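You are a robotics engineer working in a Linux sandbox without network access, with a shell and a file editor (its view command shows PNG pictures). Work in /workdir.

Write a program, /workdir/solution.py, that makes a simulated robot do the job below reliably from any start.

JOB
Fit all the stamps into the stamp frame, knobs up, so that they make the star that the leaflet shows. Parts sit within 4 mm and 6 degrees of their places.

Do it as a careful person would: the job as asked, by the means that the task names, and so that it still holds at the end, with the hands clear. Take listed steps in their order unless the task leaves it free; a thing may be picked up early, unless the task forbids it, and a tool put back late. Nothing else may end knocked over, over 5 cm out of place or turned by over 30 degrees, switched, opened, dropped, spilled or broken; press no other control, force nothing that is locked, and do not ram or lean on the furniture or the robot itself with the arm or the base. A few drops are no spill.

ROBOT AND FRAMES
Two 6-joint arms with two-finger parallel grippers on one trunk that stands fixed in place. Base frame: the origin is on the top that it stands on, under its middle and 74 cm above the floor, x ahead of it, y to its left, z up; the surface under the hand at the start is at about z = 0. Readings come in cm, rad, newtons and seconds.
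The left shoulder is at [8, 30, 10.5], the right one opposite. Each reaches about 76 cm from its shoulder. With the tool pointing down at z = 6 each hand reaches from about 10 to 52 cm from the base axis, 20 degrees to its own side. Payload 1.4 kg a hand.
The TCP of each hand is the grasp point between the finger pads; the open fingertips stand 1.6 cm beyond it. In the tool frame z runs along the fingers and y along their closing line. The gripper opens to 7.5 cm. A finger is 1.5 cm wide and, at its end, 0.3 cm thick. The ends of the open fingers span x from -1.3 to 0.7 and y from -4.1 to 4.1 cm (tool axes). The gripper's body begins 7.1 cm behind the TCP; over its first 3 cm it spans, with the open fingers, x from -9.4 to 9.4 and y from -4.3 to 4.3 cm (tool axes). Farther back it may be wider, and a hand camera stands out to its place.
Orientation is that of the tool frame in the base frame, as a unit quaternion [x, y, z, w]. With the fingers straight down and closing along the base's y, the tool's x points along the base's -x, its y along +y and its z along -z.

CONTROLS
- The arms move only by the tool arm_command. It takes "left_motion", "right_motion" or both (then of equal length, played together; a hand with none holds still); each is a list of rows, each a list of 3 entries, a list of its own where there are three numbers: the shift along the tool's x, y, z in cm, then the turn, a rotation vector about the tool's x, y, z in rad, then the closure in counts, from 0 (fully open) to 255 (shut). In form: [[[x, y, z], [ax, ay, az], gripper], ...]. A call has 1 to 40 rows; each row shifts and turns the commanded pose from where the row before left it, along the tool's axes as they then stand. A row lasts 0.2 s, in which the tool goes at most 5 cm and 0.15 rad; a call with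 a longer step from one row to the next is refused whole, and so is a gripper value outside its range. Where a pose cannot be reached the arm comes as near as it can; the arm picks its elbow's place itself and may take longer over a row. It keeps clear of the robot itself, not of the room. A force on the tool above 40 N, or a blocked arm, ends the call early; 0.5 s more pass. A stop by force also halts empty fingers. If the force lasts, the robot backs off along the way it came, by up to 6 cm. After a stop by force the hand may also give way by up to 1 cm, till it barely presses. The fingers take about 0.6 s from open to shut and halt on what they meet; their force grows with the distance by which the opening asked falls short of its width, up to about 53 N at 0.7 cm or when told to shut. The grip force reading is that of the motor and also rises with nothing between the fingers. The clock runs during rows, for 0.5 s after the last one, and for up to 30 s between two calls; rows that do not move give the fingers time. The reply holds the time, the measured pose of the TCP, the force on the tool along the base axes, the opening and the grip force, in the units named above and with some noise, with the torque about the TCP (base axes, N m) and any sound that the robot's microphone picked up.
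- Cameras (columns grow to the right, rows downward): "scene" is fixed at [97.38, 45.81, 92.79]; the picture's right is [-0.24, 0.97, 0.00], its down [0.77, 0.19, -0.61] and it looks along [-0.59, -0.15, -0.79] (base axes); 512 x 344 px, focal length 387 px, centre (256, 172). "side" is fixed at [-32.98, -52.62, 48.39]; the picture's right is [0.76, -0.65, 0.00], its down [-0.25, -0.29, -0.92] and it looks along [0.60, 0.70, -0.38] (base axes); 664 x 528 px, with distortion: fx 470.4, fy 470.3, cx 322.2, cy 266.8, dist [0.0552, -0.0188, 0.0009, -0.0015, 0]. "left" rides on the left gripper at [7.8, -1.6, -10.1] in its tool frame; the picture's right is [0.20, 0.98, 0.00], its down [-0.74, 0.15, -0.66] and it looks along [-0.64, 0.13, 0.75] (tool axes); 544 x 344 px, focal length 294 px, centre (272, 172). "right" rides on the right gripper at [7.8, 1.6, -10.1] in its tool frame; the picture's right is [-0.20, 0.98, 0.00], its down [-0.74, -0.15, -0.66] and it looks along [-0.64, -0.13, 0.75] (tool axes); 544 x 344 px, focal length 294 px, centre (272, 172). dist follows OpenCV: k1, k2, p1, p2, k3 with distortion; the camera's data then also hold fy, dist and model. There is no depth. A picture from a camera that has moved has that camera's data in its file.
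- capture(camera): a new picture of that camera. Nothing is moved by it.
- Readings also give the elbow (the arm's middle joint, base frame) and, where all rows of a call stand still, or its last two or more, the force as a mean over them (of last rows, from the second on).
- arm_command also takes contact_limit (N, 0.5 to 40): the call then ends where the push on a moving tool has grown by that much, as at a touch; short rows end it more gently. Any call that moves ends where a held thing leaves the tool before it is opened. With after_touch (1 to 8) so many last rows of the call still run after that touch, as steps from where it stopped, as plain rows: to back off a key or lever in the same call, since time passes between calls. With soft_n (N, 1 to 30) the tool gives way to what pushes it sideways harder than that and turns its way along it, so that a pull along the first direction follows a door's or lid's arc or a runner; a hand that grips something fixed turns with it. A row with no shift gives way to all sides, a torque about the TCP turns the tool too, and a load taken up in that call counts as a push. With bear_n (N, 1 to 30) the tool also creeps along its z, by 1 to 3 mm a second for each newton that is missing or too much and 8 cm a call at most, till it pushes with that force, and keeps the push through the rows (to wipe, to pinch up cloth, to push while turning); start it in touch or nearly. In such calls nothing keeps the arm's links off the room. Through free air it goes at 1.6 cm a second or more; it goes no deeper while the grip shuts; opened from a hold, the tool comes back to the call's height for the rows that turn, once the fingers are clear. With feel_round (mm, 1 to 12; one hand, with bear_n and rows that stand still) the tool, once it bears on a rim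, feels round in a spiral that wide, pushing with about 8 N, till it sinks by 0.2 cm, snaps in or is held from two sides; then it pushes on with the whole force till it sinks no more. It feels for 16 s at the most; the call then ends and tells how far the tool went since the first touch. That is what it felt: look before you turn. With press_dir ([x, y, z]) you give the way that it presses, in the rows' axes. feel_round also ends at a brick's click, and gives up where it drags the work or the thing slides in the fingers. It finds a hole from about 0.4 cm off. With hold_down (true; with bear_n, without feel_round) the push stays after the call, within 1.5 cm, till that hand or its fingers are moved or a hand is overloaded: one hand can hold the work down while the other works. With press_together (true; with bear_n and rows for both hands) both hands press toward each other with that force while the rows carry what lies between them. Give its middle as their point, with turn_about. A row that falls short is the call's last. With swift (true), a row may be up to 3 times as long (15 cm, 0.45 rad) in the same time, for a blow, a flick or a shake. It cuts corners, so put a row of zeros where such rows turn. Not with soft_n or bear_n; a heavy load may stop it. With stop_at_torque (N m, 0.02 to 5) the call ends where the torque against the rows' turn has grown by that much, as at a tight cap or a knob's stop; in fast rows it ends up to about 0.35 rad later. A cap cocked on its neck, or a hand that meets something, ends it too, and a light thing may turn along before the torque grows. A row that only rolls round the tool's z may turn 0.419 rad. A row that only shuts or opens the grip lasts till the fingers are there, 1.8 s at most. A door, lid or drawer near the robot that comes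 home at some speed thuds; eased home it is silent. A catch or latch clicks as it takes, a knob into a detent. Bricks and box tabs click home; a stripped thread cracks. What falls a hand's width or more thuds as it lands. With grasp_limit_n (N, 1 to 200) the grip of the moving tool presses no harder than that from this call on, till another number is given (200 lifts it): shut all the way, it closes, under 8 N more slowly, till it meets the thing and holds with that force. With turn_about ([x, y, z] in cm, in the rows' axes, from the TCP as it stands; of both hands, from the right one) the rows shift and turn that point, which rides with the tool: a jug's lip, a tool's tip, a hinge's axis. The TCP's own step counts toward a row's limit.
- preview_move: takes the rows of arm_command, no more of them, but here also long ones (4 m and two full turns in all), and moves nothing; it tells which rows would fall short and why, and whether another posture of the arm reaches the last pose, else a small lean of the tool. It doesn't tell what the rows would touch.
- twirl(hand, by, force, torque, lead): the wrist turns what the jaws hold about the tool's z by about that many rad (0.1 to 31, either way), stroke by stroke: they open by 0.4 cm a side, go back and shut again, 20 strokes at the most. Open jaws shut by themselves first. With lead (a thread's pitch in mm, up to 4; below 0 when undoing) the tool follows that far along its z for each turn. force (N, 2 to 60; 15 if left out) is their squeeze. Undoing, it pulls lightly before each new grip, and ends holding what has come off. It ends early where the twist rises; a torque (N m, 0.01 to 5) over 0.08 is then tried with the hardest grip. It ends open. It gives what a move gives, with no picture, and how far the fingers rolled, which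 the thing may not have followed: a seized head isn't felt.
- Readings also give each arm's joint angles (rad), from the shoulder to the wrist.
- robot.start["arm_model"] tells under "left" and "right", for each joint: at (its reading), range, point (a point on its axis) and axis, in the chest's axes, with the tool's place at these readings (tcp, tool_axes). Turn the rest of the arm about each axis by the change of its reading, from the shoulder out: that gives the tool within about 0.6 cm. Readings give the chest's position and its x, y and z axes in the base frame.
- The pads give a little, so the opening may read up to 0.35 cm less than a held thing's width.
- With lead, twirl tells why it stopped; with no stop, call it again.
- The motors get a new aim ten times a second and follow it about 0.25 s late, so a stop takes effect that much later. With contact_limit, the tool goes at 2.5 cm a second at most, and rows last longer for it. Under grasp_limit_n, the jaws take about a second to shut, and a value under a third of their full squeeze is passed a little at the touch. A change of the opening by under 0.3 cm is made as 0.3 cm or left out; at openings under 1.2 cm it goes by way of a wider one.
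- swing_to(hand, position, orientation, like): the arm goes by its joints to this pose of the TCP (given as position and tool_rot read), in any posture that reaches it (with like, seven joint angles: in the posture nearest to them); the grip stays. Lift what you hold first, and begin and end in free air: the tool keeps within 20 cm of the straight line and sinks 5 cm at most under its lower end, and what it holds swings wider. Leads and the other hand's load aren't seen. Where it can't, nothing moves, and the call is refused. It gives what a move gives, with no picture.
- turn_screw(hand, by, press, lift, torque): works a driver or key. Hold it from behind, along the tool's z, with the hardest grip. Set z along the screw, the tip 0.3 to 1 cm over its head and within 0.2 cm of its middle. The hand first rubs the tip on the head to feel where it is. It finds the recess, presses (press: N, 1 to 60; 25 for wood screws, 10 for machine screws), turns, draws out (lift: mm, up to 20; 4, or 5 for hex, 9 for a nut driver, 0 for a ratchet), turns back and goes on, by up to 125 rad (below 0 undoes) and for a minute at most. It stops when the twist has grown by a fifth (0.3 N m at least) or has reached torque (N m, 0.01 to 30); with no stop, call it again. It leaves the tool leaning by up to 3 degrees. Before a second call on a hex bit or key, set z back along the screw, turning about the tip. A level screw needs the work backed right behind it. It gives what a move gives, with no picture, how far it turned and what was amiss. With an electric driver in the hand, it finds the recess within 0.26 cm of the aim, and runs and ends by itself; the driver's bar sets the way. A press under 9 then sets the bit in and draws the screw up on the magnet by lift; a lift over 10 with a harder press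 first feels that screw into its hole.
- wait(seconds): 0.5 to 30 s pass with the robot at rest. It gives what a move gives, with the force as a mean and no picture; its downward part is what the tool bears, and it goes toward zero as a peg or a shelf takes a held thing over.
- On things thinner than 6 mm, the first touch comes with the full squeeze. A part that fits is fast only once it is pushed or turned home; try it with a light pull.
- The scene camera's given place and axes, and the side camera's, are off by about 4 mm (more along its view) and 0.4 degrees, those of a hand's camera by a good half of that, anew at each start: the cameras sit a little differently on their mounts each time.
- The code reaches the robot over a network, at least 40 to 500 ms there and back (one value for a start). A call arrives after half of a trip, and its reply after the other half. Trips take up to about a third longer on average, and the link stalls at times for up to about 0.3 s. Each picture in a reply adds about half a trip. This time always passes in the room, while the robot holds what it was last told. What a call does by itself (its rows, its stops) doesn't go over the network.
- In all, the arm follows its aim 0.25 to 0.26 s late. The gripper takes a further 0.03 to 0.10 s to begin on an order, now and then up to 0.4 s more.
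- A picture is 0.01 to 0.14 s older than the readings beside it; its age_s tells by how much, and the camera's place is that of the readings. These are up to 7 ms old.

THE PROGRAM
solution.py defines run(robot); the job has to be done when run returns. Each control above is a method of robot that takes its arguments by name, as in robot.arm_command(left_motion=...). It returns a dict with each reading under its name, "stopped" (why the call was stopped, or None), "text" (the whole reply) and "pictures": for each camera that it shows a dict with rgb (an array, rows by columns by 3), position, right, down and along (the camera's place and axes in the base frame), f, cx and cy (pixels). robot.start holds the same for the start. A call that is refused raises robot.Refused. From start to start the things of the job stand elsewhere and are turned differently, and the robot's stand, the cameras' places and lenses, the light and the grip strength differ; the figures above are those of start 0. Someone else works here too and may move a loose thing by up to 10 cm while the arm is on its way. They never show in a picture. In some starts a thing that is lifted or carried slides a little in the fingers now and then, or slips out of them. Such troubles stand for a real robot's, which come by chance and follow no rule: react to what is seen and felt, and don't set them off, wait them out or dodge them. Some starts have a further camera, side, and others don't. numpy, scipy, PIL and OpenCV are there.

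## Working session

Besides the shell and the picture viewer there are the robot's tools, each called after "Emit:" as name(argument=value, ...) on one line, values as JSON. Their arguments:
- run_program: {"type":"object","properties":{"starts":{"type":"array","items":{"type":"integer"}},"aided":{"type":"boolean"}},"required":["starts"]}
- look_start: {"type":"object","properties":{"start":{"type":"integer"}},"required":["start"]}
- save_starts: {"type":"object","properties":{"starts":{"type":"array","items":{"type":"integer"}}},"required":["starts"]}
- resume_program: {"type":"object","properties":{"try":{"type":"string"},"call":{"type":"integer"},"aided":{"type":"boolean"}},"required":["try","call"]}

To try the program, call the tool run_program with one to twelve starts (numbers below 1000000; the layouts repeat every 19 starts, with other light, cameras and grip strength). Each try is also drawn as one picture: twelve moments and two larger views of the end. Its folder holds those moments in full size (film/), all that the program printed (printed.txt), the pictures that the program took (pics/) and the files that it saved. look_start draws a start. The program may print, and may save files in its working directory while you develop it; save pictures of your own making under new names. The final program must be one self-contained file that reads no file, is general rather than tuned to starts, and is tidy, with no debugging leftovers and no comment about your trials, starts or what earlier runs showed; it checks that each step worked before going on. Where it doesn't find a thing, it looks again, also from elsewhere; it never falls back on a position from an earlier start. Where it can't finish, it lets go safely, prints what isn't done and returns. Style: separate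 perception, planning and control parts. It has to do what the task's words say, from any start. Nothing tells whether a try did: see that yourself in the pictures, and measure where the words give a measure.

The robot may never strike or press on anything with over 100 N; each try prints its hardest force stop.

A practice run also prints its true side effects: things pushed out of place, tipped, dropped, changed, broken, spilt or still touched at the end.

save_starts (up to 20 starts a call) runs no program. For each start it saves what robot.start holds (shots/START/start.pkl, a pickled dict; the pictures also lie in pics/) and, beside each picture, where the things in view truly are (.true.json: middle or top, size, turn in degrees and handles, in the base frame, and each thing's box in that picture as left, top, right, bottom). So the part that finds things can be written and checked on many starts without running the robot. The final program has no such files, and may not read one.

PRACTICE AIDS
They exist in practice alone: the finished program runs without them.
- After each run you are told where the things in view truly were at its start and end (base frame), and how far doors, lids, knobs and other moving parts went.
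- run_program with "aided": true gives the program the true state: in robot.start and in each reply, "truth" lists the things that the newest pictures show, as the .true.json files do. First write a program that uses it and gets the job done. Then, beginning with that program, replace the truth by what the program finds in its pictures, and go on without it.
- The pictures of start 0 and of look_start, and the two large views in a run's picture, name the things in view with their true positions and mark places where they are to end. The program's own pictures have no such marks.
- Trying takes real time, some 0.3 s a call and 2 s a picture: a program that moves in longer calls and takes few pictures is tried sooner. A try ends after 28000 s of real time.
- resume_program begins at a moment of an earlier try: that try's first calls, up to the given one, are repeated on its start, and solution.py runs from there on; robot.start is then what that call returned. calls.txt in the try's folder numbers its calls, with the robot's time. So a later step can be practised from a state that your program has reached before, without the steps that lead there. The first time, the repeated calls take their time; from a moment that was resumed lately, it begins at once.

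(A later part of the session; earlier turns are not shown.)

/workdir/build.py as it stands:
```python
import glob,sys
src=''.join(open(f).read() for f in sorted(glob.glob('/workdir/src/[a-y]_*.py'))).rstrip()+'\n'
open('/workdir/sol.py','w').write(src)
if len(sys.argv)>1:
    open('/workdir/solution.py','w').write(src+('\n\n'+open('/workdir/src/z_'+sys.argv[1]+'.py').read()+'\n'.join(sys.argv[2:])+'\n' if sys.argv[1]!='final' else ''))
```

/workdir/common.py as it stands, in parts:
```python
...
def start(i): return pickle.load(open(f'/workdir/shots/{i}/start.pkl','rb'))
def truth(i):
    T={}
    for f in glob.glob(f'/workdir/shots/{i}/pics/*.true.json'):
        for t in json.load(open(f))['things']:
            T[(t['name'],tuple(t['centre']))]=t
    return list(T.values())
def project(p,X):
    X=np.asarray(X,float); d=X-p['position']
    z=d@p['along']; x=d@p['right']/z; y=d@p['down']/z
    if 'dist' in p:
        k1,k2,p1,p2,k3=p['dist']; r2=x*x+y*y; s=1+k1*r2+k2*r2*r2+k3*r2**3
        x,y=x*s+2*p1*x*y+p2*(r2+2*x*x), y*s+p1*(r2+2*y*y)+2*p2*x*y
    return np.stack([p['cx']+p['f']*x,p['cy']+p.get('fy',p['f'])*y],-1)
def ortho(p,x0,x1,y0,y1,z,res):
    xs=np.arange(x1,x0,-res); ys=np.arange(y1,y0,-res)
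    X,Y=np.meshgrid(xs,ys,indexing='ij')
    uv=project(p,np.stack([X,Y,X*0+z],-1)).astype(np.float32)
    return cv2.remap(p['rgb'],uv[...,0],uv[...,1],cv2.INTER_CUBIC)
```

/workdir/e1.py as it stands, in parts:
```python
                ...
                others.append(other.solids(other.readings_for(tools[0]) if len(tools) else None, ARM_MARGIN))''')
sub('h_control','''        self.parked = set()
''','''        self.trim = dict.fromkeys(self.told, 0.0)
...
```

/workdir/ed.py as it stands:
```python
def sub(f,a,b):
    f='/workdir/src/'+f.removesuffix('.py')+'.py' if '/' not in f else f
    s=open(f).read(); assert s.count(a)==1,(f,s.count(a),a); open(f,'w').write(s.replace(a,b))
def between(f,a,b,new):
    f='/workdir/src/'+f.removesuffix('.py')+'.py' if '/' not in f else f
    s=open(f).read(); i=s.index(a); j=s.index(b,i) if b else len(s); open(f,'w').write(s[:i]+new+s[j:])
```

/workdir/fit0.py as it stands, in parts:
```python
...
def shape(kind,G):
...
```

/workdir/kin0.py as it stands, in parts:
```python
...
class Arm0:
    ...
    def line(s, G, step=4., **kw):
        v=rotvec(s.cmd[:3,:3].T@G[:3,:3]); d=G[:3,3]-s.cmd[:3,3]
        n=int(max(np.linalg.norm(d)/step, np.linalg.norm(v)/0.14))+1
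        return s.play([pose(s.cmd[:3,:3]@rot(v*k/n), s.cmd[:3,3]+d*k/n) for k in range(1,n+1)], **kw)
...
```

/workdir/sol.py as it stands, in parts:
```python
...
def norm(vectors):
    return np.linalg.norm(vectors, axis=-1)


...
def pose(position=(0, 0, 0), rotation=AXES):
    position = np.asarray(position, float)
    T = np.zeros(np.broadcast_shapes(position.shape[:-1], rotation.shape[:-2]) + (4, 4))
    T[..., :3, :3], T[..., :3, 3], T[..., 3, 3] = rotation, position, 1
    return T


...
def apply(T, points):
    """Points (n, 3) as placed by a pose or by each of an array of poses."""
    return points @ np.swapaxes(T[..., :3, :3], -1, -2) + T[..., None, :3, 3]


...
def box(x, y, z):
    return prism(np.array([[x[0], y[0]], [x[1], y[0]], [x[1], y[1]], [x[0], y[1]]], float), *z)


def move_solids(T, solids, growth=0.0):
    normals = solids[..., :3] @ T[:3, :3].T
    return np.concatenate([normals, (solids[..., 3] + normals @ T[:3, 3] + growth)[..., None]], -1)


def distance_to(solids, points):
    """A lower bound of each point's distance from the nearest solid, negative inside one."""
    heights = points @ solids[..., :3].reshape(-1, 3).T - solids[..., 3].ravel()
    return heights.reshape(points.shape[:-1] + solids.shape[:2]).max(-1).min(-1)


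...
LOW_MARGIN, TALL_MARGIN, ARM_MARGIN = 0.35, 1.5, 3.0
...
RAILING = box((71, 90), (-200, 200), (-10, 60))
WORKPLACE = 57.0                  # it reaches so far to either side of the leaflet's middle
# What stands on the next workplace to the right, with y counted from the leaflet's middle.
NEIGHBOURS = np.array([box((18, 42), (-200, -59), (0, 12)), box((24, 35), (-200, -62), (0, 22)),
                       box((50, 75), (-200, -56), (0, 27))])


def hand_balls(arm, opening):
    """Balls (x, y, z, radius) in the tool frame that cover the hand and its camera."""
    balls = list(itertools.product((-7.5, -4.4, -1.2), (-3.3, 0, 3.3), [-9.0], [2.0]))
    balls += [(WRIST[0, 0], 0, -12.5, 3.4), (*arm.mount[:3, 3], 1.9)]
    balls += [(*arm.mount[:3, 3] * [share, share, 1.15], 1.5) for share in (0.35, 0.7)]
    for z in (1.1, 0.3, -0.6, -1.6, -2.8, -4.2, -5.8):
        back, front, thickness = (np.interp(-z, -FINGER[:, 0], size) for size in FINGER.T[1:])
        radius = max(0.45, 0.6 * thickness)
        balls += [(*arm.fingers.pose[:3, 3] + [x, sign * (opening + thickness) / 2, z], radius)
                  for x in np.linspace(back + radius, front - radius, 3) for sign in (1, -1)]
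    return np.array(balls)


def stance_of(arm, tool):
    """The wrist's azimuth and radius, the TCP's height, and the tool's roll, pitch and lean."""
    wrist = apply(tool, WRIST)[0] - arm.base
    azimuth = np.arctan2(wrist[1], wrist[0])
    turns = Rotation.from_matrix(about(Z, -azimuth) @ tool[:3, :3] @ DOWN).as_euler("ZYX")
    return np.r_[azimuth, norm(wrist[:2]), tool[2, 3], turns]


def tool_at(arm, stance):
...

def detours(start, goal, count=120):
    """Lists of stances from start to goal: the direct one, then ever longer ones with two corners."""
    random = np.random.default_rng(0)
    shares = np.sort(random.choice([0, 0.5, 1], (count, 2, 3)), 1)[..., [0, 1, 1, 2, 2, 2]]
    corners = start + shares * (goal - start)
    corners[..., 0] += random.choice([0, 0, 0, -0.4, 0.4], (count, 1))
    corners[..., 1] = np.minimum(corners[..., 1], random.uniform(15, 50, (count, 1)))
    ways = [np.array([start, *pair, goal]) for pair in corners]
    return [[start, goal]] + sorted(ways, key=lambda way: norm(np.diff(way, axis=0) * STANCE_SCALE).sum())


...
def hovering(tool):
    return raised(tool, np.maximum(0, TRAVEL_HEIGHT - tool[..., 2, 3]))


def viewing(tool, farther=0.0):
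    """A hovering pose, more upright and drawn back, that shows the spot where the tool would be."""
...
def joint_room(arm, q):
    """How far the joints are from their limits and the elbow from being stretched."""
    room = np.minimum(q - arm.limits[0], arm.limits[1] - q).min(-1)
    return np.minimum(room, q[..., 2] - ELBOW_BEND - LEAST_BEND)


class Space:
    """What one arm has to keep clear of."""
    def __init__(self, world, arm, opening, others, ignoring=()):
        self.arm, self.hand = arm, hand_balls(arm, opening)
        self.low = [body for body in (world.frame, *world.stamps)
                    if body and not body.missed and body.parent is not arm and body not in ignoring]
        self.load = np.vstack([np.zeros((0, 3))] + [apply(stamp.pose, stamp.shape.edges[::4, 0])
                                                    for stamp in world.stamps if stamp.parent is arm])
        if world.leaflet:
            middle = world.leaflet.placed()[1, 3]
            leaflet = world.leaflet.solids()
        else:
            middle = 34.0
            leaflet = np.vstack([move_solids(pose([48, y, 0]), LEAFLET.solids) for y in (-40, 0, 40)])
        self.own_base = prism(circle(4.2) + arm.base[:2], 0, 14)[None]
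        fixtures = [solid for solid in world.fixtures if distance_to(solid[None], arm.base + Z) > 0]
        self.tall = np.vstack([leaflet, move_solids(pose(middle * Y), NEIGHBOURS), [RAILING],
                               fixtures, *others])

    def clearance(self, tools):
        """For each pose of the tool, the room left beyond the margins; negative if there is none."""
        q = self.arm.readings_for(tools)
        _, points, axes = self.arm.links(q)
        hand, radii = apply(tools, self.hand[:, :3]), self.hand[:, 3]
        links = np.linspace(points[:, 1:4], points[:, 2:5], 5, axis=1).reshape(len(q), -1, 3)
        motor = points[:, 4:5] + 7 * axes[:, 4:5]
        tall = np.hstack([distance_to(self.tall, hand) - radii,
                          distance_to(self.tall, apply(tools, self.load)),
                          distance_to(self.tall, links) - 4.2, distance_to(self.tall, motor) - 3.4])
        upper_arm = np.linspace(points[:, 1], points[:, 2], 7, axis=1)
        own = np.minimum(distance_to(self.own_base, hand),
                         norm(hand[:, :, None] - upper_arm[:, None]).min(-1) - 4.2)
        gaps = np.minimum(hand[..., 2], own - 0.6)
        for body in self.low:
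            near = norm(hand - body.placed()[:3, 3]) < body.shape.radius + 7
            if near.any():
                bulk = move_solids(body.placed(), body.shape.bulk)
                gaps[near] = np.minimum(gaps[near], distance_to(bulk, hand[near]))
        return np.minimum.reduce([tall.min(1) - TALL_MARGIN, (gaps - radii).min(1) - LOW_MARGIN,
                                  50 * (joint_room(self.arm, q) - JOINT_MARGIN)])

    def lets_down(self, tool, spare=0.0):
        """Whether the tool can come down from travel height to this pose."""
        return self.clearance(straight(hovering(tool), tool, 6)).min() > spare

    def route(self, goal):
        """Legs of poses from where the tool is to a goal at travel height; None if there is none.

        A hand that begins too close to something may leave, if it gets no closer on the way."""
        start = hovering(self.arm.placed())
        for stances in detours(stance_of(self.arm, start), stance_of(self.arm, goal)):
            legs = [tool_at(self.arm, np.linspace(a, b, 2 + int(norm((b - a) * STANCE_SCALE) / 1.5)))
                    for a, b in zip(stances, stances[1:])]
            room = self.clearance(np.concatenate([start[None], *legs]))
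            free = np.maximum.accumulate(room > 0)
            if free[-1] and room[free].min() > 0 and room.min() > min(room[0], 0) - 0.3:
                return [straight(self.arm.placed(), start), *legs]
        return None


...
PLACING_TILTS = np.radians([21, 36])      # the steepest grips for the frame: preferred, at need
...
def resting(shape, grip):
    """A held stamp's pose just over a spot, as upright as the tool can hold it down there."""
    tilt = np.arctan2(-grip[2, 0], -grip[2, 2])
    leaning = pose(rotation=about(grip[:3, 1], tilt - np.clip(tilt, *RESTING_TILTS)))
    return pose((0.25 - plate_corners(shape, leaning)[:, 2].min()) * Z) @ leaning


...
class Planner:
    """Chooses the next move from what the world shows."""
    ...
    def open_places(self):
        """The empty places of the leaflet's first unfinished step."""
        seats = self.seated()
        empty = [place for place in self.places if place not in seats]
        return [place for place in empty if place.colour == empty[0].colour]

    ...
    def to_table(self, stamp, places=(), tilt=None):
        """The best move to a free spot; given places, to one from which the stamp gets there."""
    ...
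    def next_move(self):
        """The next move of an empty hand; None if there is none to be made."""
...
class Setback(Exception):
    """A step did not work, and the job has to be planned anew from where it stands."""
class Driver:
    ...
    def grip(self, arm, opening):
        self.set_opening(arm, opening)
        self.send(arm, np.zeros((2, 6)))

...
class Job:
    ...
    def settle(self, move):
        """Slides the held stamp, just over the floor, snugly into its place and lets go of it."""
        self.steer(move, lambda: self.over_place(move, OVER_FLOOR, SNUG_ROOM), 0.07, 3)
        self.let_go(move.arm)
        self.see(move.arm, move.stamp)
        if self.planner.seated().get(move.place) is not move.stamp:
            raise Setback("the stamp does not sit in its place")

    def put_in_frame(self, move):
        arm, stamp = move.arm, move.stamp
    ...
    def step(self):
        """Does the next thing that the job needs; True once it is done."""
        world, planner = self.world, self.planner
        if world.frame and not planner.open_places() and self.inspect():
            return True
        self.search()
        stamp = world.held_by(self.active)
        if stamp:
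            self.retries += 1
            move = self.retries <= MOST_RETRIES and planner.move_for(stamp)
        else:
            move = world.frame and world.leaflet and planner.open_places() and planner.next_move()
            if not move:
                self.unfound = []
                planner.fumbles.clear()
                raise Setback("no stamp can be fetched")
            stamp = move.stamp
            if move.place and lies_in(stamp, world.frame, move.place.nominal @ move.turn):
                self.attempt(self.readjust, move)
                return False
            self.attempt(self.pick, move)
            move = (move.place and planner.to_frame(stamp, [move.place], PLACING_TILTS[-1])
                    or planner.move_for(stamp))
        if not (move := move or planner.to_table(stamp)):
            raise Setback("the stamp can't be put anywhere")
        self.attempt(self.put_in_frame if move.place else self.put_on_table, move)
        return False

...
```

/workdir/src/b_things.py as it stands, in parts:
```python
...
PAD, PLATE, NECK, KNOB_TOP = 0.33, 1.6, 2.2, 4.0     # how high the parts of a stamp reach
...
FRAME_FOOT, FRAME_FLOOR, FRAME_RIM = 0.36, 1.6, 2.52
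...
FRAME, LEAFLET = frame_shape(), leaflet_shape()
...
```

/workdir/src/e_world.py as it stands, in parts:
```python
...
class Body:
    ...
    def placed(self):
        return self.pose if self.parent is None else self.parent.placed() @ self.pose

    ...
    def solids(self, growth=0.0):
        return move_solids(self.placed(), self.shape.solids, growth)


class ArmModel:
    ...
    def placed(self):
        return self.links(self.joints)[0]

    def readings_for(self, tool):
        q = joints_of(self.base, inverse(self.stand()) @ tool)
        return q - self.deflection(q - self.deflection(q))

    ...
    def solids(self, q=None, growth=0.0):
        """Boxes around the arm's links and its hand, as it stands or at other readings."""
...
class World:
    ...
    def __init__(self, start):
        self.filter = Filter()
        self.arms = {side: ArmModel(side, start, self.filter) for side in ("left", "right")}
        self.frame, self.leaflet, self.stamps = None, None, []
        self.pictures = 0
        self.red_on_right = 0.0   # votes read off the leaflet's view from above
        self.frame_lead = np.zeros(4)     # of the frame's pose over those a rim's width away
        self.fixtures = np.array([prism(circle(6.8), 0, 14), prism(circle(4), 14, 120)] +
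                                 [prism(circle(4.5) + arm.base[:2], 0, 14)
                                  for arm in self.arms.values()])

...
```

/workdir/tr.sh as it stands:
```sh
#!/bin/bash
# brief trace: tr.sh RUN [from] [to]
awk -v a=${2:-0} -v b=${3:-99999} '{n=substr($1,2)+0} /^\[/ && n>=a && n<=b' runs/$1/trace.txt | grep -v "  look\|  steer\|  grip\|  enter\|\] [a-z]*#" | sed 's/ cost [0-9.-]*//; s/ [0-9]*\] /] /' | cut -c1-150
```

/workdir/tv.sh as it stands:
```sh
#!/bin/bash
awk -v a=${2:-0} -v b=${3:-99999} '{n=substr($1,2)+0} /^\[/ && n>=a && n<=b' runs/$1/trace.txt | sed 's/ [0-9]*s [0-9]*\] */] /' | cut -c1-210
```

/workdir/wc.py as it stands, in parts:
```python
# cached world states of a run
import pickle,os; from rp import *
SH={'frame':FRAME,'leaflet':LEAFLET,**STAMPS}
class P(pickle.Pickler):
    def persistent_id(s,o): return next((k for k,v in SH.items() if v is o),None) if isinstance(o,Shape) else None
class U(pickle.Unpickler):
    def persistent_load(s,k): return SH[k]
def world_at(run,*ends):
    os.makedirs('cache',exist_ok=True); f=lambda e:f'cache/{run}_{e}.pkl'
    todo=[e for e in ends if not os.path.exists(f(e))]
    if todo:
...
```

View /workdir/v/a.png

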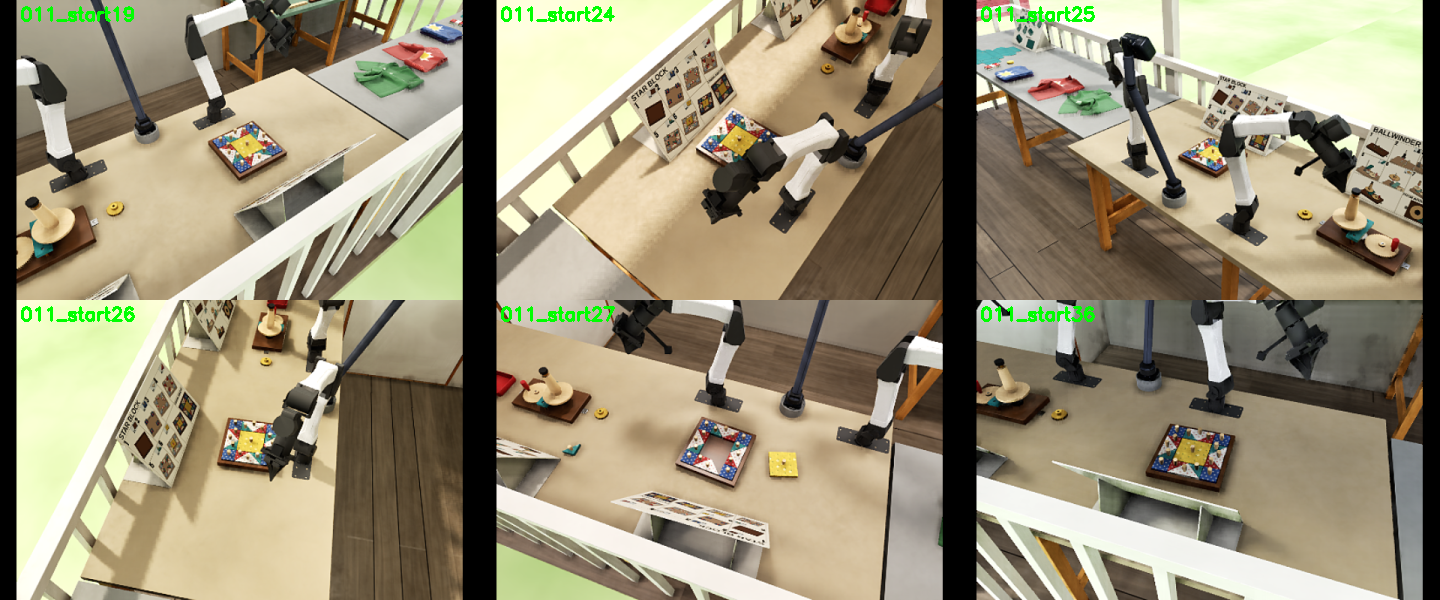

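```bash
cd /workdir && export OMP_NUM_THREADS=1; (timeout 570 python wc.py 011_start27 596 & timeout 570 python wc.py 011_start24 128 ; wait); grep -h "leaflet#" runs/01[01]*/trace.txt | cut -c1-80; cat viz.py common.py
```

```text
[525 598s 614] leaflet#72(53.4,30.1,0.01,0/0.2)
[750 1027s 1027] leaflet#162(52.9,-25.8,0.02,1/0.3)
[797 1023s 1059] leaflet#108(53.4,-21.3,0.01,-1/0.2)
[360 497s 491] leaflet#126(53.6,32.2,0.01,-0/0.2)
[660 834s 1162] leaflet#72(53.0,29.9,0.01,1/0.3)
[682 952s 1295] leaflet#102(51.3,21.3,0.01,0/0.2)
[239 286s 383]   look l [37.98 14.38 10.93] whH93 | MISSED leaflet#102(51.4,14.6
[633 740s 1005] leaflet#102(51.3,14.6,0.01,2/0.2)
[644 776s 1095] leaflet#126(53.6,32.0,0.02,-0/0.3)
[597 737s 1019] leaflet#156(52.0,-17.8,0.02,3/0.2)
[661 801s 1119] leaflet#138(51.9,30.3,0.01,1/0.2)
from sol import *
import sol
def overlay(look,shot,sc=1.5,all_=True):
    im=cv2.resize(shot['rgb'][...,::-1],None,fx=sc,fy=sc,interpolation=cv2.INTER_CUBIC); pic=look.picture
    cam=inverse(look.arm.camera.placed()); txt=[]
    for c in cv2.findContours(pic.clear,cv2.RETR_LIST,cv2.CHAIN_APPROX_SIMPLE)[0]: cv2.polylines(im,[(c*sc).astype(np.int32)],True,(255,0,255),1)
    for b in look.world.things()+[look.arm.fingers]:
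        if b is look.arm.fingers and b not in look.fits: continue
        P=cam@b.placed(); e=facing_edges(b.shape,inverse(P)[:3,3]); pts=apply(P,e[:,0]); ok=pts[:,2]>2
        if b is not look.arm.fingers: ok&=pic.shows(pts)&in_sight(np.zeros(3),pts,np.vstack([look.blockers(b),move_solids(P,b.shape.solids,-.09)]))
        if not ok.any(): continue
        f=look.fits.get(b); col=(0,255,0) if f else (0,0,255) if b.missed else (0,200,255)
        uv=pic.pixels(pts[ok])
        for p in uv: cv2.circle(im,tuple(np.round(((p+.5)*sc-.5)*16).astype(int)),12,col,-1,cv2.LINE_AA,4)
        if f: txt.append((uv.mean(0)*sc,f'{b.shape.name[0]}{f.matched*100:.0f}/{f.colour*100:.0f}'))
    im=np.ascontiguousarray(im[::-1,::-1])
    for p,t in txt:
        o=(int(im.shape[1]-p[0]),int(im.shape[0]-p[1])); cv2.putText(im,t,o,0,.4,(0,0,0),3,cv2.LINE_AA); cv2.putText(im,t,o,0,.4,(255,255,255),1,cv2.LINE_AA)
    return im
def truth_poses(things):
    out=[]
    for t in things:
        k={'stamp frame':'frame','small square stamp':'sq','large triangle stamp':'lt','small triangle stamp':'st'}.get(t['name'],'ysq' if 'square' in t['name'] else None)
        if k is None: continue
        R=about(Z,np.radians(t['yaw'])); c=np.r_[t['centre'][:2],t['centre'][2]]
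        if k=='lt': c=c+R@[0,-4.96/6,0]
        if k=='st': c=c+R@[-4.91/6,-4.91/6,0]; R=R@about(Z,np.radians(135))
        out.append((k,pose(c,R)))
    return out
KIND={'blue':'sq','white':'lt','red':'st','teal':'st','frame':'frame','yellow':'ysq'}
import pickle, json, glob, numpy as np, cv2
def start(i): return pickle.load(open(f'/workdir/shots/{i}/start.pkl','rb'))
def truth(i):
    T={}
    for f in glob.glob(f'/workdir/shots/{i}/pics/*.true.json'):
        for t in json.load(open(f))['things']:
            T[(t['name'],tuple(t['centre']))]=t
    return list(T.values())
def project(p,X):
    X=np.asarray(X,float); d=X-p['position']
    z=d@p['along']; x=d@p['right']/z; y=d@p['down']/z
    if 'dist' in p:
        k1,k2,p1,p2,k3=p['dist']; r2=x*x+y*y; s=1+k1*r2+k2*r2*r2+k3*r2**3
        x,y=x*s+2*p1*x*y+p2*(r2+2*x*x), y*s+p1*(r2+2*y*y)+2*p2*x*y
    return np.stack([p['cx']+p['f']*x,p['cy']+p.get('fy',p['f'])*y],-1)
def ortho(p,x0,x1,y0,y1,z,res):
    xs=np.arange(x1,x0,-res); ys=np.arange(y1,y0,-res)
    X,Y=np.meshgrid(xs,ys,indexing='ij')
    uv=project(p,np.stack([X,Y,X*0+z],-1)).astype(np.float32)
    return cv2.remap(p['rgb'],uv[...,0],uv[...,1],cv2.INTER_CUBIC)
```

```bash
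cd /workdir && export OMP_NUM_THREADS=1; cat > t29.py <<'E'
from common import *; import sys
tiles=[]
for i in range(19):
    s=start(i); fy=[t['centre'][1] for t in truth(i) if t['name']=='stamp frame'][0]; y0=round(fy/10)*10
    best=None
    for cam in ('side','scene'):
        if cam not in s['pictures']: continue
        p=s['pictures'][cam]; pts=np.array([[52,y0-60,0],[25,y0-65,0],[40,y0-80,0.]]); uv=project(p,pts); h,w=p['rgb'].shape[:2]
        if ((uv>0)&(uv<[w,h])).all() and ((pts-p['position'])@p['along']>0).all():
            d=np.linalg.norm(pts[0]-p['position'])/p['f']
            if best is None or d<best[0]: best=(d,cam)
    if not best: continue
    p=s['pictures'][best[1]]; im=ortho(p,5,75,y0-95,y0-35,0,.25)[...,::-1].copy()
    for x in range(10,75,10): cv2.line(im,(0,int((75-x)*4)),(6,int((75-x)*4)),(0,0,255),1)
    for (xa,xb),y in (((18,42),-59),((24,35),-62),((50,75),-56)): cv2.rectangle(im,(int((-35-y)*4),int((75-xb)*4)),(300,int((75-xa)*4)),(0,255,0),1)
    cv2.putText(im,f'{i} y0={y0} {best[1]}',(3,14),0,.45,(0,0,255),1); tiles.append(im)
while len(tiles)%6: tiles.append(0*tiles[0])
cv2.imwrite('v/a.png',np.vstack([np.hstack(tiles[i:i+6]) for i in range(0,len(tiles),6)]))
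E
python t29.py
```

```text
(no output)
```

View /workdir/v/a.png

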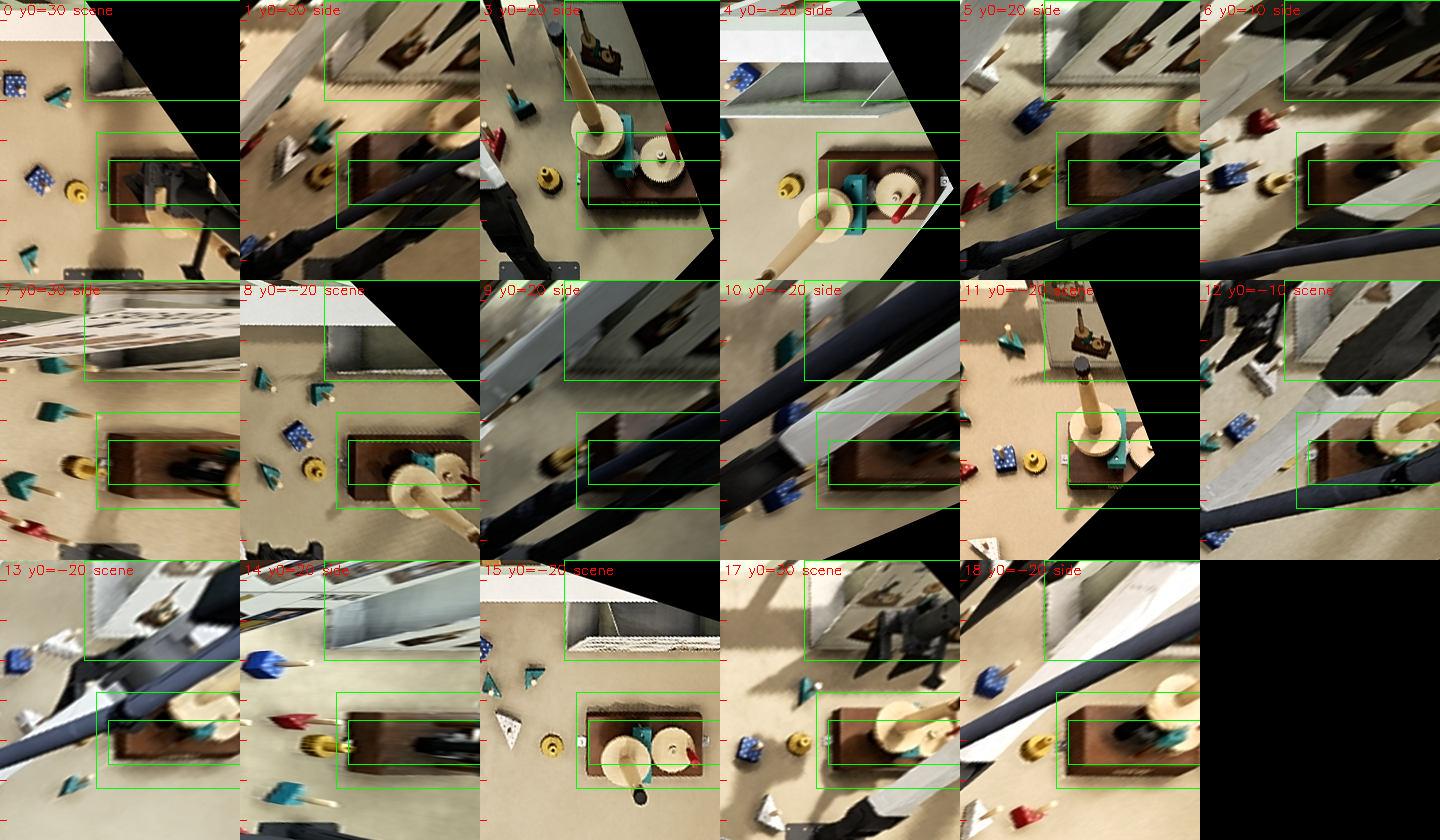

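```bash
cd /workdir && export OMP_NUM_THREADS=1; ./tv.sh 011_start24 115 132 | cut -c1-170; ./tr.sh 011_start24 148 175;  cat > t30.py <<'E'
from wc import *
np.set_printoptions(precision=2,suppress=True,linewidth=200)
w=world_at('011_start24',128); p=Planner(w)
r=w.arms['right']; l=w.arms['left']; print(r.placed()[:3,3],l.placed()[:3,3],stance_of(r,r.placed()))
st=min(w.stamps,key=lambda s:norm(s.placed()[:3,3]-[42.7,-32.3,0])); print(st.shape.name,st.placed()[:3,3],st.parent)
sp=Space(w,r,3.5,[l.solids(growth=3)]); print(sp.clearance(r.placed()[None]),sp.clearance(hovering(r.placed())[None]))
for k,s in enumerate(sp.tall):
    hand=apply(r.placed(),sp.hand[:,:3]); d=distance_to(s[None],hand)-sp.hand[:,3]
    if d.min()<5: print(k,d.min(),sp.hand[d.argmin()],hand[d.argmin()])
E
python t30.py; cat rp.py
```

```text
[116] look l [42.73 28.3   5.37] fr86 blH85 te87 re74 |  blue#174(42.9,28.3,1.90,91/0.2) [-0.07 -0.01  0.44]
[116] steer 0.046 tol 0.07
[117] grip 2.6 2.53
[119] look l [40.08 28.03 11.27] bl90 te87 bl95 re86 ye100 wh90 re89 fr80 le71 |   
[119] PLACED blue off [-0.13  0.07] 0.2 of 3
[119] PICK right blue#96(42.8,-32.2,-0.01,47/0.0) tilt 20 cost 3.97 -> [12.    5.16]
[122] look r [ 42.72 -32.32  11.07] fi93 bl95 te94 re90 |   
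[124] look r [ 42.85 -32.2    6.92] fi93 bl92 re68 |   
[126] grip 0 1.25
[128] look r [ 42.73 -32.28  10.86] blH84 wh93 te95 re91 |  blue#96(42.7,-32.3,7.30,47/0.6) [-0.16 -0.03  0.48]
[128] RELAY right blue#96(42.7,-32.3,7.30,47/0.6) tilt 20 cost 2.11 -> [12.    5.17]
[128] SETBACK no way is free
[130] look r [ 42.8  -32.22  11.29] blH85 wh93 te90 re92 |  blue#96(42.8,-32.3,7.73,47/0.6) [-0.17 -0.03  0.48]
[130] RELAY right blue#96(42.8,-32.3,7.73,47/0.6) tilt 20 cost 3.04 -> [16.   11.16]
[130] SETBACK no way is free
[132] look r [ 42.83 -32.22  11.3 ] blH86 wh96 te94 re97 |  blue#96(42.8,-32.3,7.73,47/0.7) [-0.18 -0.03  0.49]
[132] RELAY right blue#96(42.8,-32.3,7.73,47/0.7) tilt 20 cost 3.38 -> [20.   -8.84]
[132] SETBACK no way is free
[148 248s] RELAY right blue#96(43.2,-32.1,7.77,48/1.0) tilt 19 -> [38.   -8.83]
[148 248s] SETBACK no way is free
[150 253s] RELAY right blue#96(43.2,-32.0,7.70,48/1.0) tilt 19 -> [ 26.   -10.83]
[160 266s] PICK left blue#96(26.1,-10.9,-0.00,80/0.0) tilt 20 -> [7.62 7.62]
[172 290s] PUT left blue#96(25.9,-10.9,7.21,80/0.4) tilt 20 -> [7.62 7.62]
[ 42.73 -32.28  10.86] [16.66 58.92 27.88] [ 0.21 36.07 10.86  1.53  0.35  0.01]
blue [ 42.73 -32.3    7.3 ] <sol.ArmModel object at 0x7fccde53a210>
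[0.57] [0.57]
1 4.216031698039958 [0.23 1.89 1.09 0.45] [ 40.95 -33.17   9.94]
2 4.918433481288032 [  7.81   1.68 -10.01   1.9 ] [ 41.82 -36.35  22.96]
3 3.898150601764033 [-0.25 -2.59 -4.21  1.04] [ 45.06 -30.18  14.7 ]
# replays a run's log through a fresh World, grips included
import sys,time; from viz import *; from logs import load
np.set_printoptions(precision=2,suppress=True,linewidth=200)
def replay(run,end=None,on_look=None,before_look=None):
    L=load(f'runs/{run}/log.pkl'); S=L[0][2]; w=World(S); closure={s:0 for s in w.arms}
    def obs(i,side,r):
        if before_look: before_look(i,w,side,r)
        look=w.observe(w.arms[side],r['pictures'][side])
        if on_look: on_look(i,w,look,r)
    for side in w.arms: obs(0,side,S)
    for i,(n,kw,r,dt,note) in enumerate(L[1:end],1):
        if n=='arm_command':
            for side,arm in w.arms.items():
                rows=kw.get(side+'_motion')
                if rows and rows[0][2]<255 and w.held_by(arm): w.put_down(w.held_by(arm))
                arm.opening=r[side+'_grip_width']; arm.moved_to(read_pose(r,side))
                if rows and rows[-1][2]==255 and not w.held_by(arm) and .7<arm.opening<1.9 and w.stamps:
                    s=min(w.stamps,key=lambda s:norm(s.placed()[:3,3]+3*Z-arm.placed()[:3,3]))
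                    if norm(s.placed()[:3,3]+3*Z-arm.placed()[:3,3])<2: w.take_up(s,arm)
                if w.held_by(arm) and arm.opening<.7: w.lose(w.held_by(arm))
        if n=='capture' and kw['camera'] in w.arms: obs(i,kw['camera'],r)
    return w
```

```bash
cd /workdir && export OMP_NUM_THREADS=1; cat >> t30.py <<'E'
import time
mv=p.to_table(st,p.open_places(),PLACING_TILTS[0]); print(mv.spot[:3,3])
tool=mv.spot@resting(st.shape,mv.grip)@mv.grip
for v in [viewing(tool,f) for f in (0,3,6)]+[hovering(tool)]:
    print(stance_of(r,v),sp.clearance(v[None]),bool(sp.route(v)))
a,b=stance_of(r,hovering(r.placed())),stance_of(r,viewing(tool))
print(sp.clearance(tool_at(r,np.linspace(a,b,30))))
for k,d in ((0,.05),(1,-1),(3,-.1),(4,-.05)):
    e=np.zeros(6); e[k]=d; print(k,sp.clearance(tool_at(r,a+np.arange(12)[:,None]*e)))
q=r.readings_for(tool_at(r,a)); print(q,joint_room(r,q))
E
python t30.py
```

```text
[ 42.73 -32.28  10.86] [16.66 58.92 27.88] [ 0.21 36.07 10.86  1.53  0.35  0.01]
blue [ 42.73 -32.3    7.3 ] <sol.ArmModel object at 0x7f10d0332210>
[0.57] [0.57]
1 4.216031698039958 [0.23 1.89 1.09 0.45] [ 40.95 -33.17   9.94]
2 4.918433481288032 [  7.81   1.68 -10.01   1.9 ] [ 41.82 -36.35  22.96]
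3 3.898150601764033 [-0.25 -2.59 -4.21  1.04] [ 45.06 -30.18  14.7 ]
[12.    5.17  0.  ]
[ 1.12 33.94 11.2  -1.61  0.35  0.  ] [2.25] False
[ 1.12 33.94 11.2  -1.61  0.35  0.  ] [2.25] False
[ 1.12 33.94 11.2  -1.61  0.35  0.  ] [2.25] False
[ 1.12 33.94 11.2  -1.61  0.35  0.  ] [2.25] False
[ 0.57  1.58  2.66  3.45  2.28  0.63 -0.86 -2.18 -3.32 -4.28 -5.06 -5.65 -6.05 -6.26 -6.28 -6.12 -5.77 -5.24 -4.52 -3.63 -2.55 -1.31  0.1   1.67  3.38  3.52  3.31  3.13  2.7   2.25]
0 [0.57 2.42 3.43 3.64 3.85 4.05 4.24 4.43 4.62 4.79 4.96 5.12]
1 [ 0.57  0.36  0.15 -0.06 -0.26 -0.47 -0.68 -0.89 -1.1  -1.31 -1.51 -1.72]
3 [ 0.57  0.48  0.52  0.7   1.    0.67 -0.88 -2.29 -3.54 -4.64 -5.57 -6.33]
4 [0.57 1.42 2.28 3.14 3.31 3.27 3.22 3.17 3.12 3.27 3.36 3.37]
[-0.21  0.42  1.47  1.29  1.24  1.55] 0.24131869485645652
```

```bash
cd /workdir && export OMP_NUM_THREADS=1; cat > e2.py <<'E'
from ed import *
sub('f_paths','def detours(start, goal, count=120):','def detours(start, goal, count=200):')
sub('f_paths','''    ways = [np.array''','''    corners[::2, :, 4] = np.minimum(corners[::2, :, 4], random.uniform(-0.2, 0.1, (count // 2, 1)))
    ways = [np.array''')
between('f_paths','# What stands on the next','\n\ndef hand_balls','''# What stands on the next workplace to the right, with y counted from the leaflet's middle.
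NEIGHBOURS = np.array([box((18, 40), (-200, -59), (0, 12)), box((24, 35), (-200, -62), (0, 22)),
                       move_solids(pose([51, -76, 0]), LEAFLET.solids[0])])
''')
sub('f_paths','''        self.tall = np.vstack([leaflet, move_solids(pose(middle * Y), NEIGHBOURS), [RAILING],
                               fixtures, *others])
''','''        neighbours = move_solids(pose(middle * Y), NEIGHBOURS, -2.5 * world.daring)
        self.tall = np.vstack([leaflet, neighbours, [RAILING], fixtures, *others])
        self.margin, self.frame = TALL_MARGIN - world.daring, world.frame
''')
sub('f_paths','tall.min(1) - TALL_MARGIN,','tall.min(1) - self.margin,')
sub('f_paths','''    def lets_down(''','''    def headroom(self, tools):
        """For each pose of the tool, how far a carried stamp stays over all knobs."""
        load = apply(tools, self.load)
        over_frame = bool(self.frame) and norm(load - self.frame.placed()[:3, 3]) < FRAME.radius + 2
        return (load[..., 2] - FRAME_FLOOR * over_frame).min(1, initial=99) - KNOB_TOP - PAD - LOW_MARGIN

    def lets_down(''')
sub('f_paths','''            room = self.clearance(np.concatenate([start[None], *legs]))
''','''            tools = np.concatenate([start[None], *legs])
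            room = np.minimum(self.clearance(tools), self.headroom(tools))
''')
sub('e_world','''        self.pictures = 0
''','''        self.pictures = 0
        self.daring = 0.0         # 0 to 1: how much of the margins round tall things is given up
''')
sub('h_control','''                planner.fumbles.clear()
''','''                planner.fumbles.clear()
                world.daring = min(1.0, world.daring + 0.5)
''')
sub('h_control','''            raise Setback("the stamp does not sit in its place")
''','''            raise Setback("the stamp does not sit in its place")
        self.world.daring = 0.0
''')
E
python e2.py; python build.py dev MOST_SETBACKS=20; sed -i 's/^w=world_at(\(.*\)); p=/w=world_at(\1); w.daring=0; p=/' t30.py; time python t30.py | sed -n 7,11p; cat > t31.py <<'E'
from wc import *
np.set_printoptions(precision=2,suppress=True,linewidth=200)
w=world_at('011_start27',596); w.daring=0; p=Planner(w)
m=p.next_move(); print(m and (m.arm.side,m.stamp.shape.name,np.degrees(np.arccos(-m.grip[2,2])),m.cost,m.spot))
E
python t31.py
```

```text
[ 1.12 33.94 11.2  -1.61  0.35  0.  ] [2.25] True
[ 1.12 33.94 11.2  -1.61  0.35  0.  ] [2.25] True
[ 1.12 33.94 11.2  -1.61  0.35  0.  ] [2.25] True
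[ 1.12 33.94 11.2  -1.61  0.35  0.  ] [2.25] True
[ 1.12  1.58  2.66  3.45  2.28  0.63 -0.86 -2.18 -3.32 -4.28 -5.06 -5.65 -6.05 -6.26 -6.28 -6.12 -5.77 -5.24 -4.52 -3.63 -2.55 -1.31  0.1   1.67  3.38  3.52  3.31  3.13  2.7   2.25]
('right', 'teal', np.float64(41.97468325262321), np.float64(3.5370666018922208), array([[  0.77,   0.64,   0.  ,  26.  ],
       [ -0.64,   0.77,   0.  , -53.8 ],
       [  0.  ,   0.  ,   1.  ,   0.  ],
       [  0.  ,   0.  ,   0.  ,   1.  ]]))
real	0m1.088s
user	0m0.998s
sys	0m0.042s
```

```bash
cd /workdir && for s in 19 25; do ./tr.sh 011_start$s | grep -B1 -A3 "left the tool" | cut -c1-130; done; grep -c "ENTRY FAILED\|ADJUST" runs/011_*/trace.txt; grep -h "  enter" runs/011_*/trace.txt | awk '{print $NF}' | sort -n | head -12 | tr '\n' ' '
```

```text
[134 206s] PICK left blue#132(46.7,76.3,0.00,83/0.0) tilt 42 -> [32.   48.16]
[141 218s] SETBACK stopped in row 5 (left hand): the held thing left the tool; the commanded pose is now the measured one
[145 221s] PICK left blue#132(46.7,76.1,0.00,87/0.0) tilt 42 -> [24.   66.17]
[154 232s] RELAY left blue#132(46.1,75.7,7.78,93/0.1) tilt 42 -> [24.   66.15]
[165 246s] PICK left blue#132(23.8,66.2,0.00,121/0.0) tilt 10 -> [7.62 7.62]
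[374 426s] PUT left red#162(55.8,42.0,8.27,121/0.8) tilt 21 -> [3.39 6.77]
[375 429s] SETBACK stopped in row 8 (left hand): the held thing left the tool; the commanded pose is now the measured one
[377 430s] PICK left red#162(44.4,35.2,-0.00,152/0.0) tilt 10 -> [-6.77  3.39]
[386 439s] PUT left red#162(44.2,35.3,7.04,152/0.7) tilt 10 -> [-6.77  3.39]
[399 454s] PLACED red off [0.02 0.06] -0.5 of 11
runs/011_start19/trace.txt:0
runs/011_start24/trace.txt:1
runs/011_start25/trace.txt:1
runs/011_start26/trace.txt:1
runs/011_start27/trace.txt:1
runs/011_start36/trace.txt:0
0.12 0.12 0.13 0.14 0.14 0.14 0.15 0.15 0.16 0.17 0.17 0.17 
```

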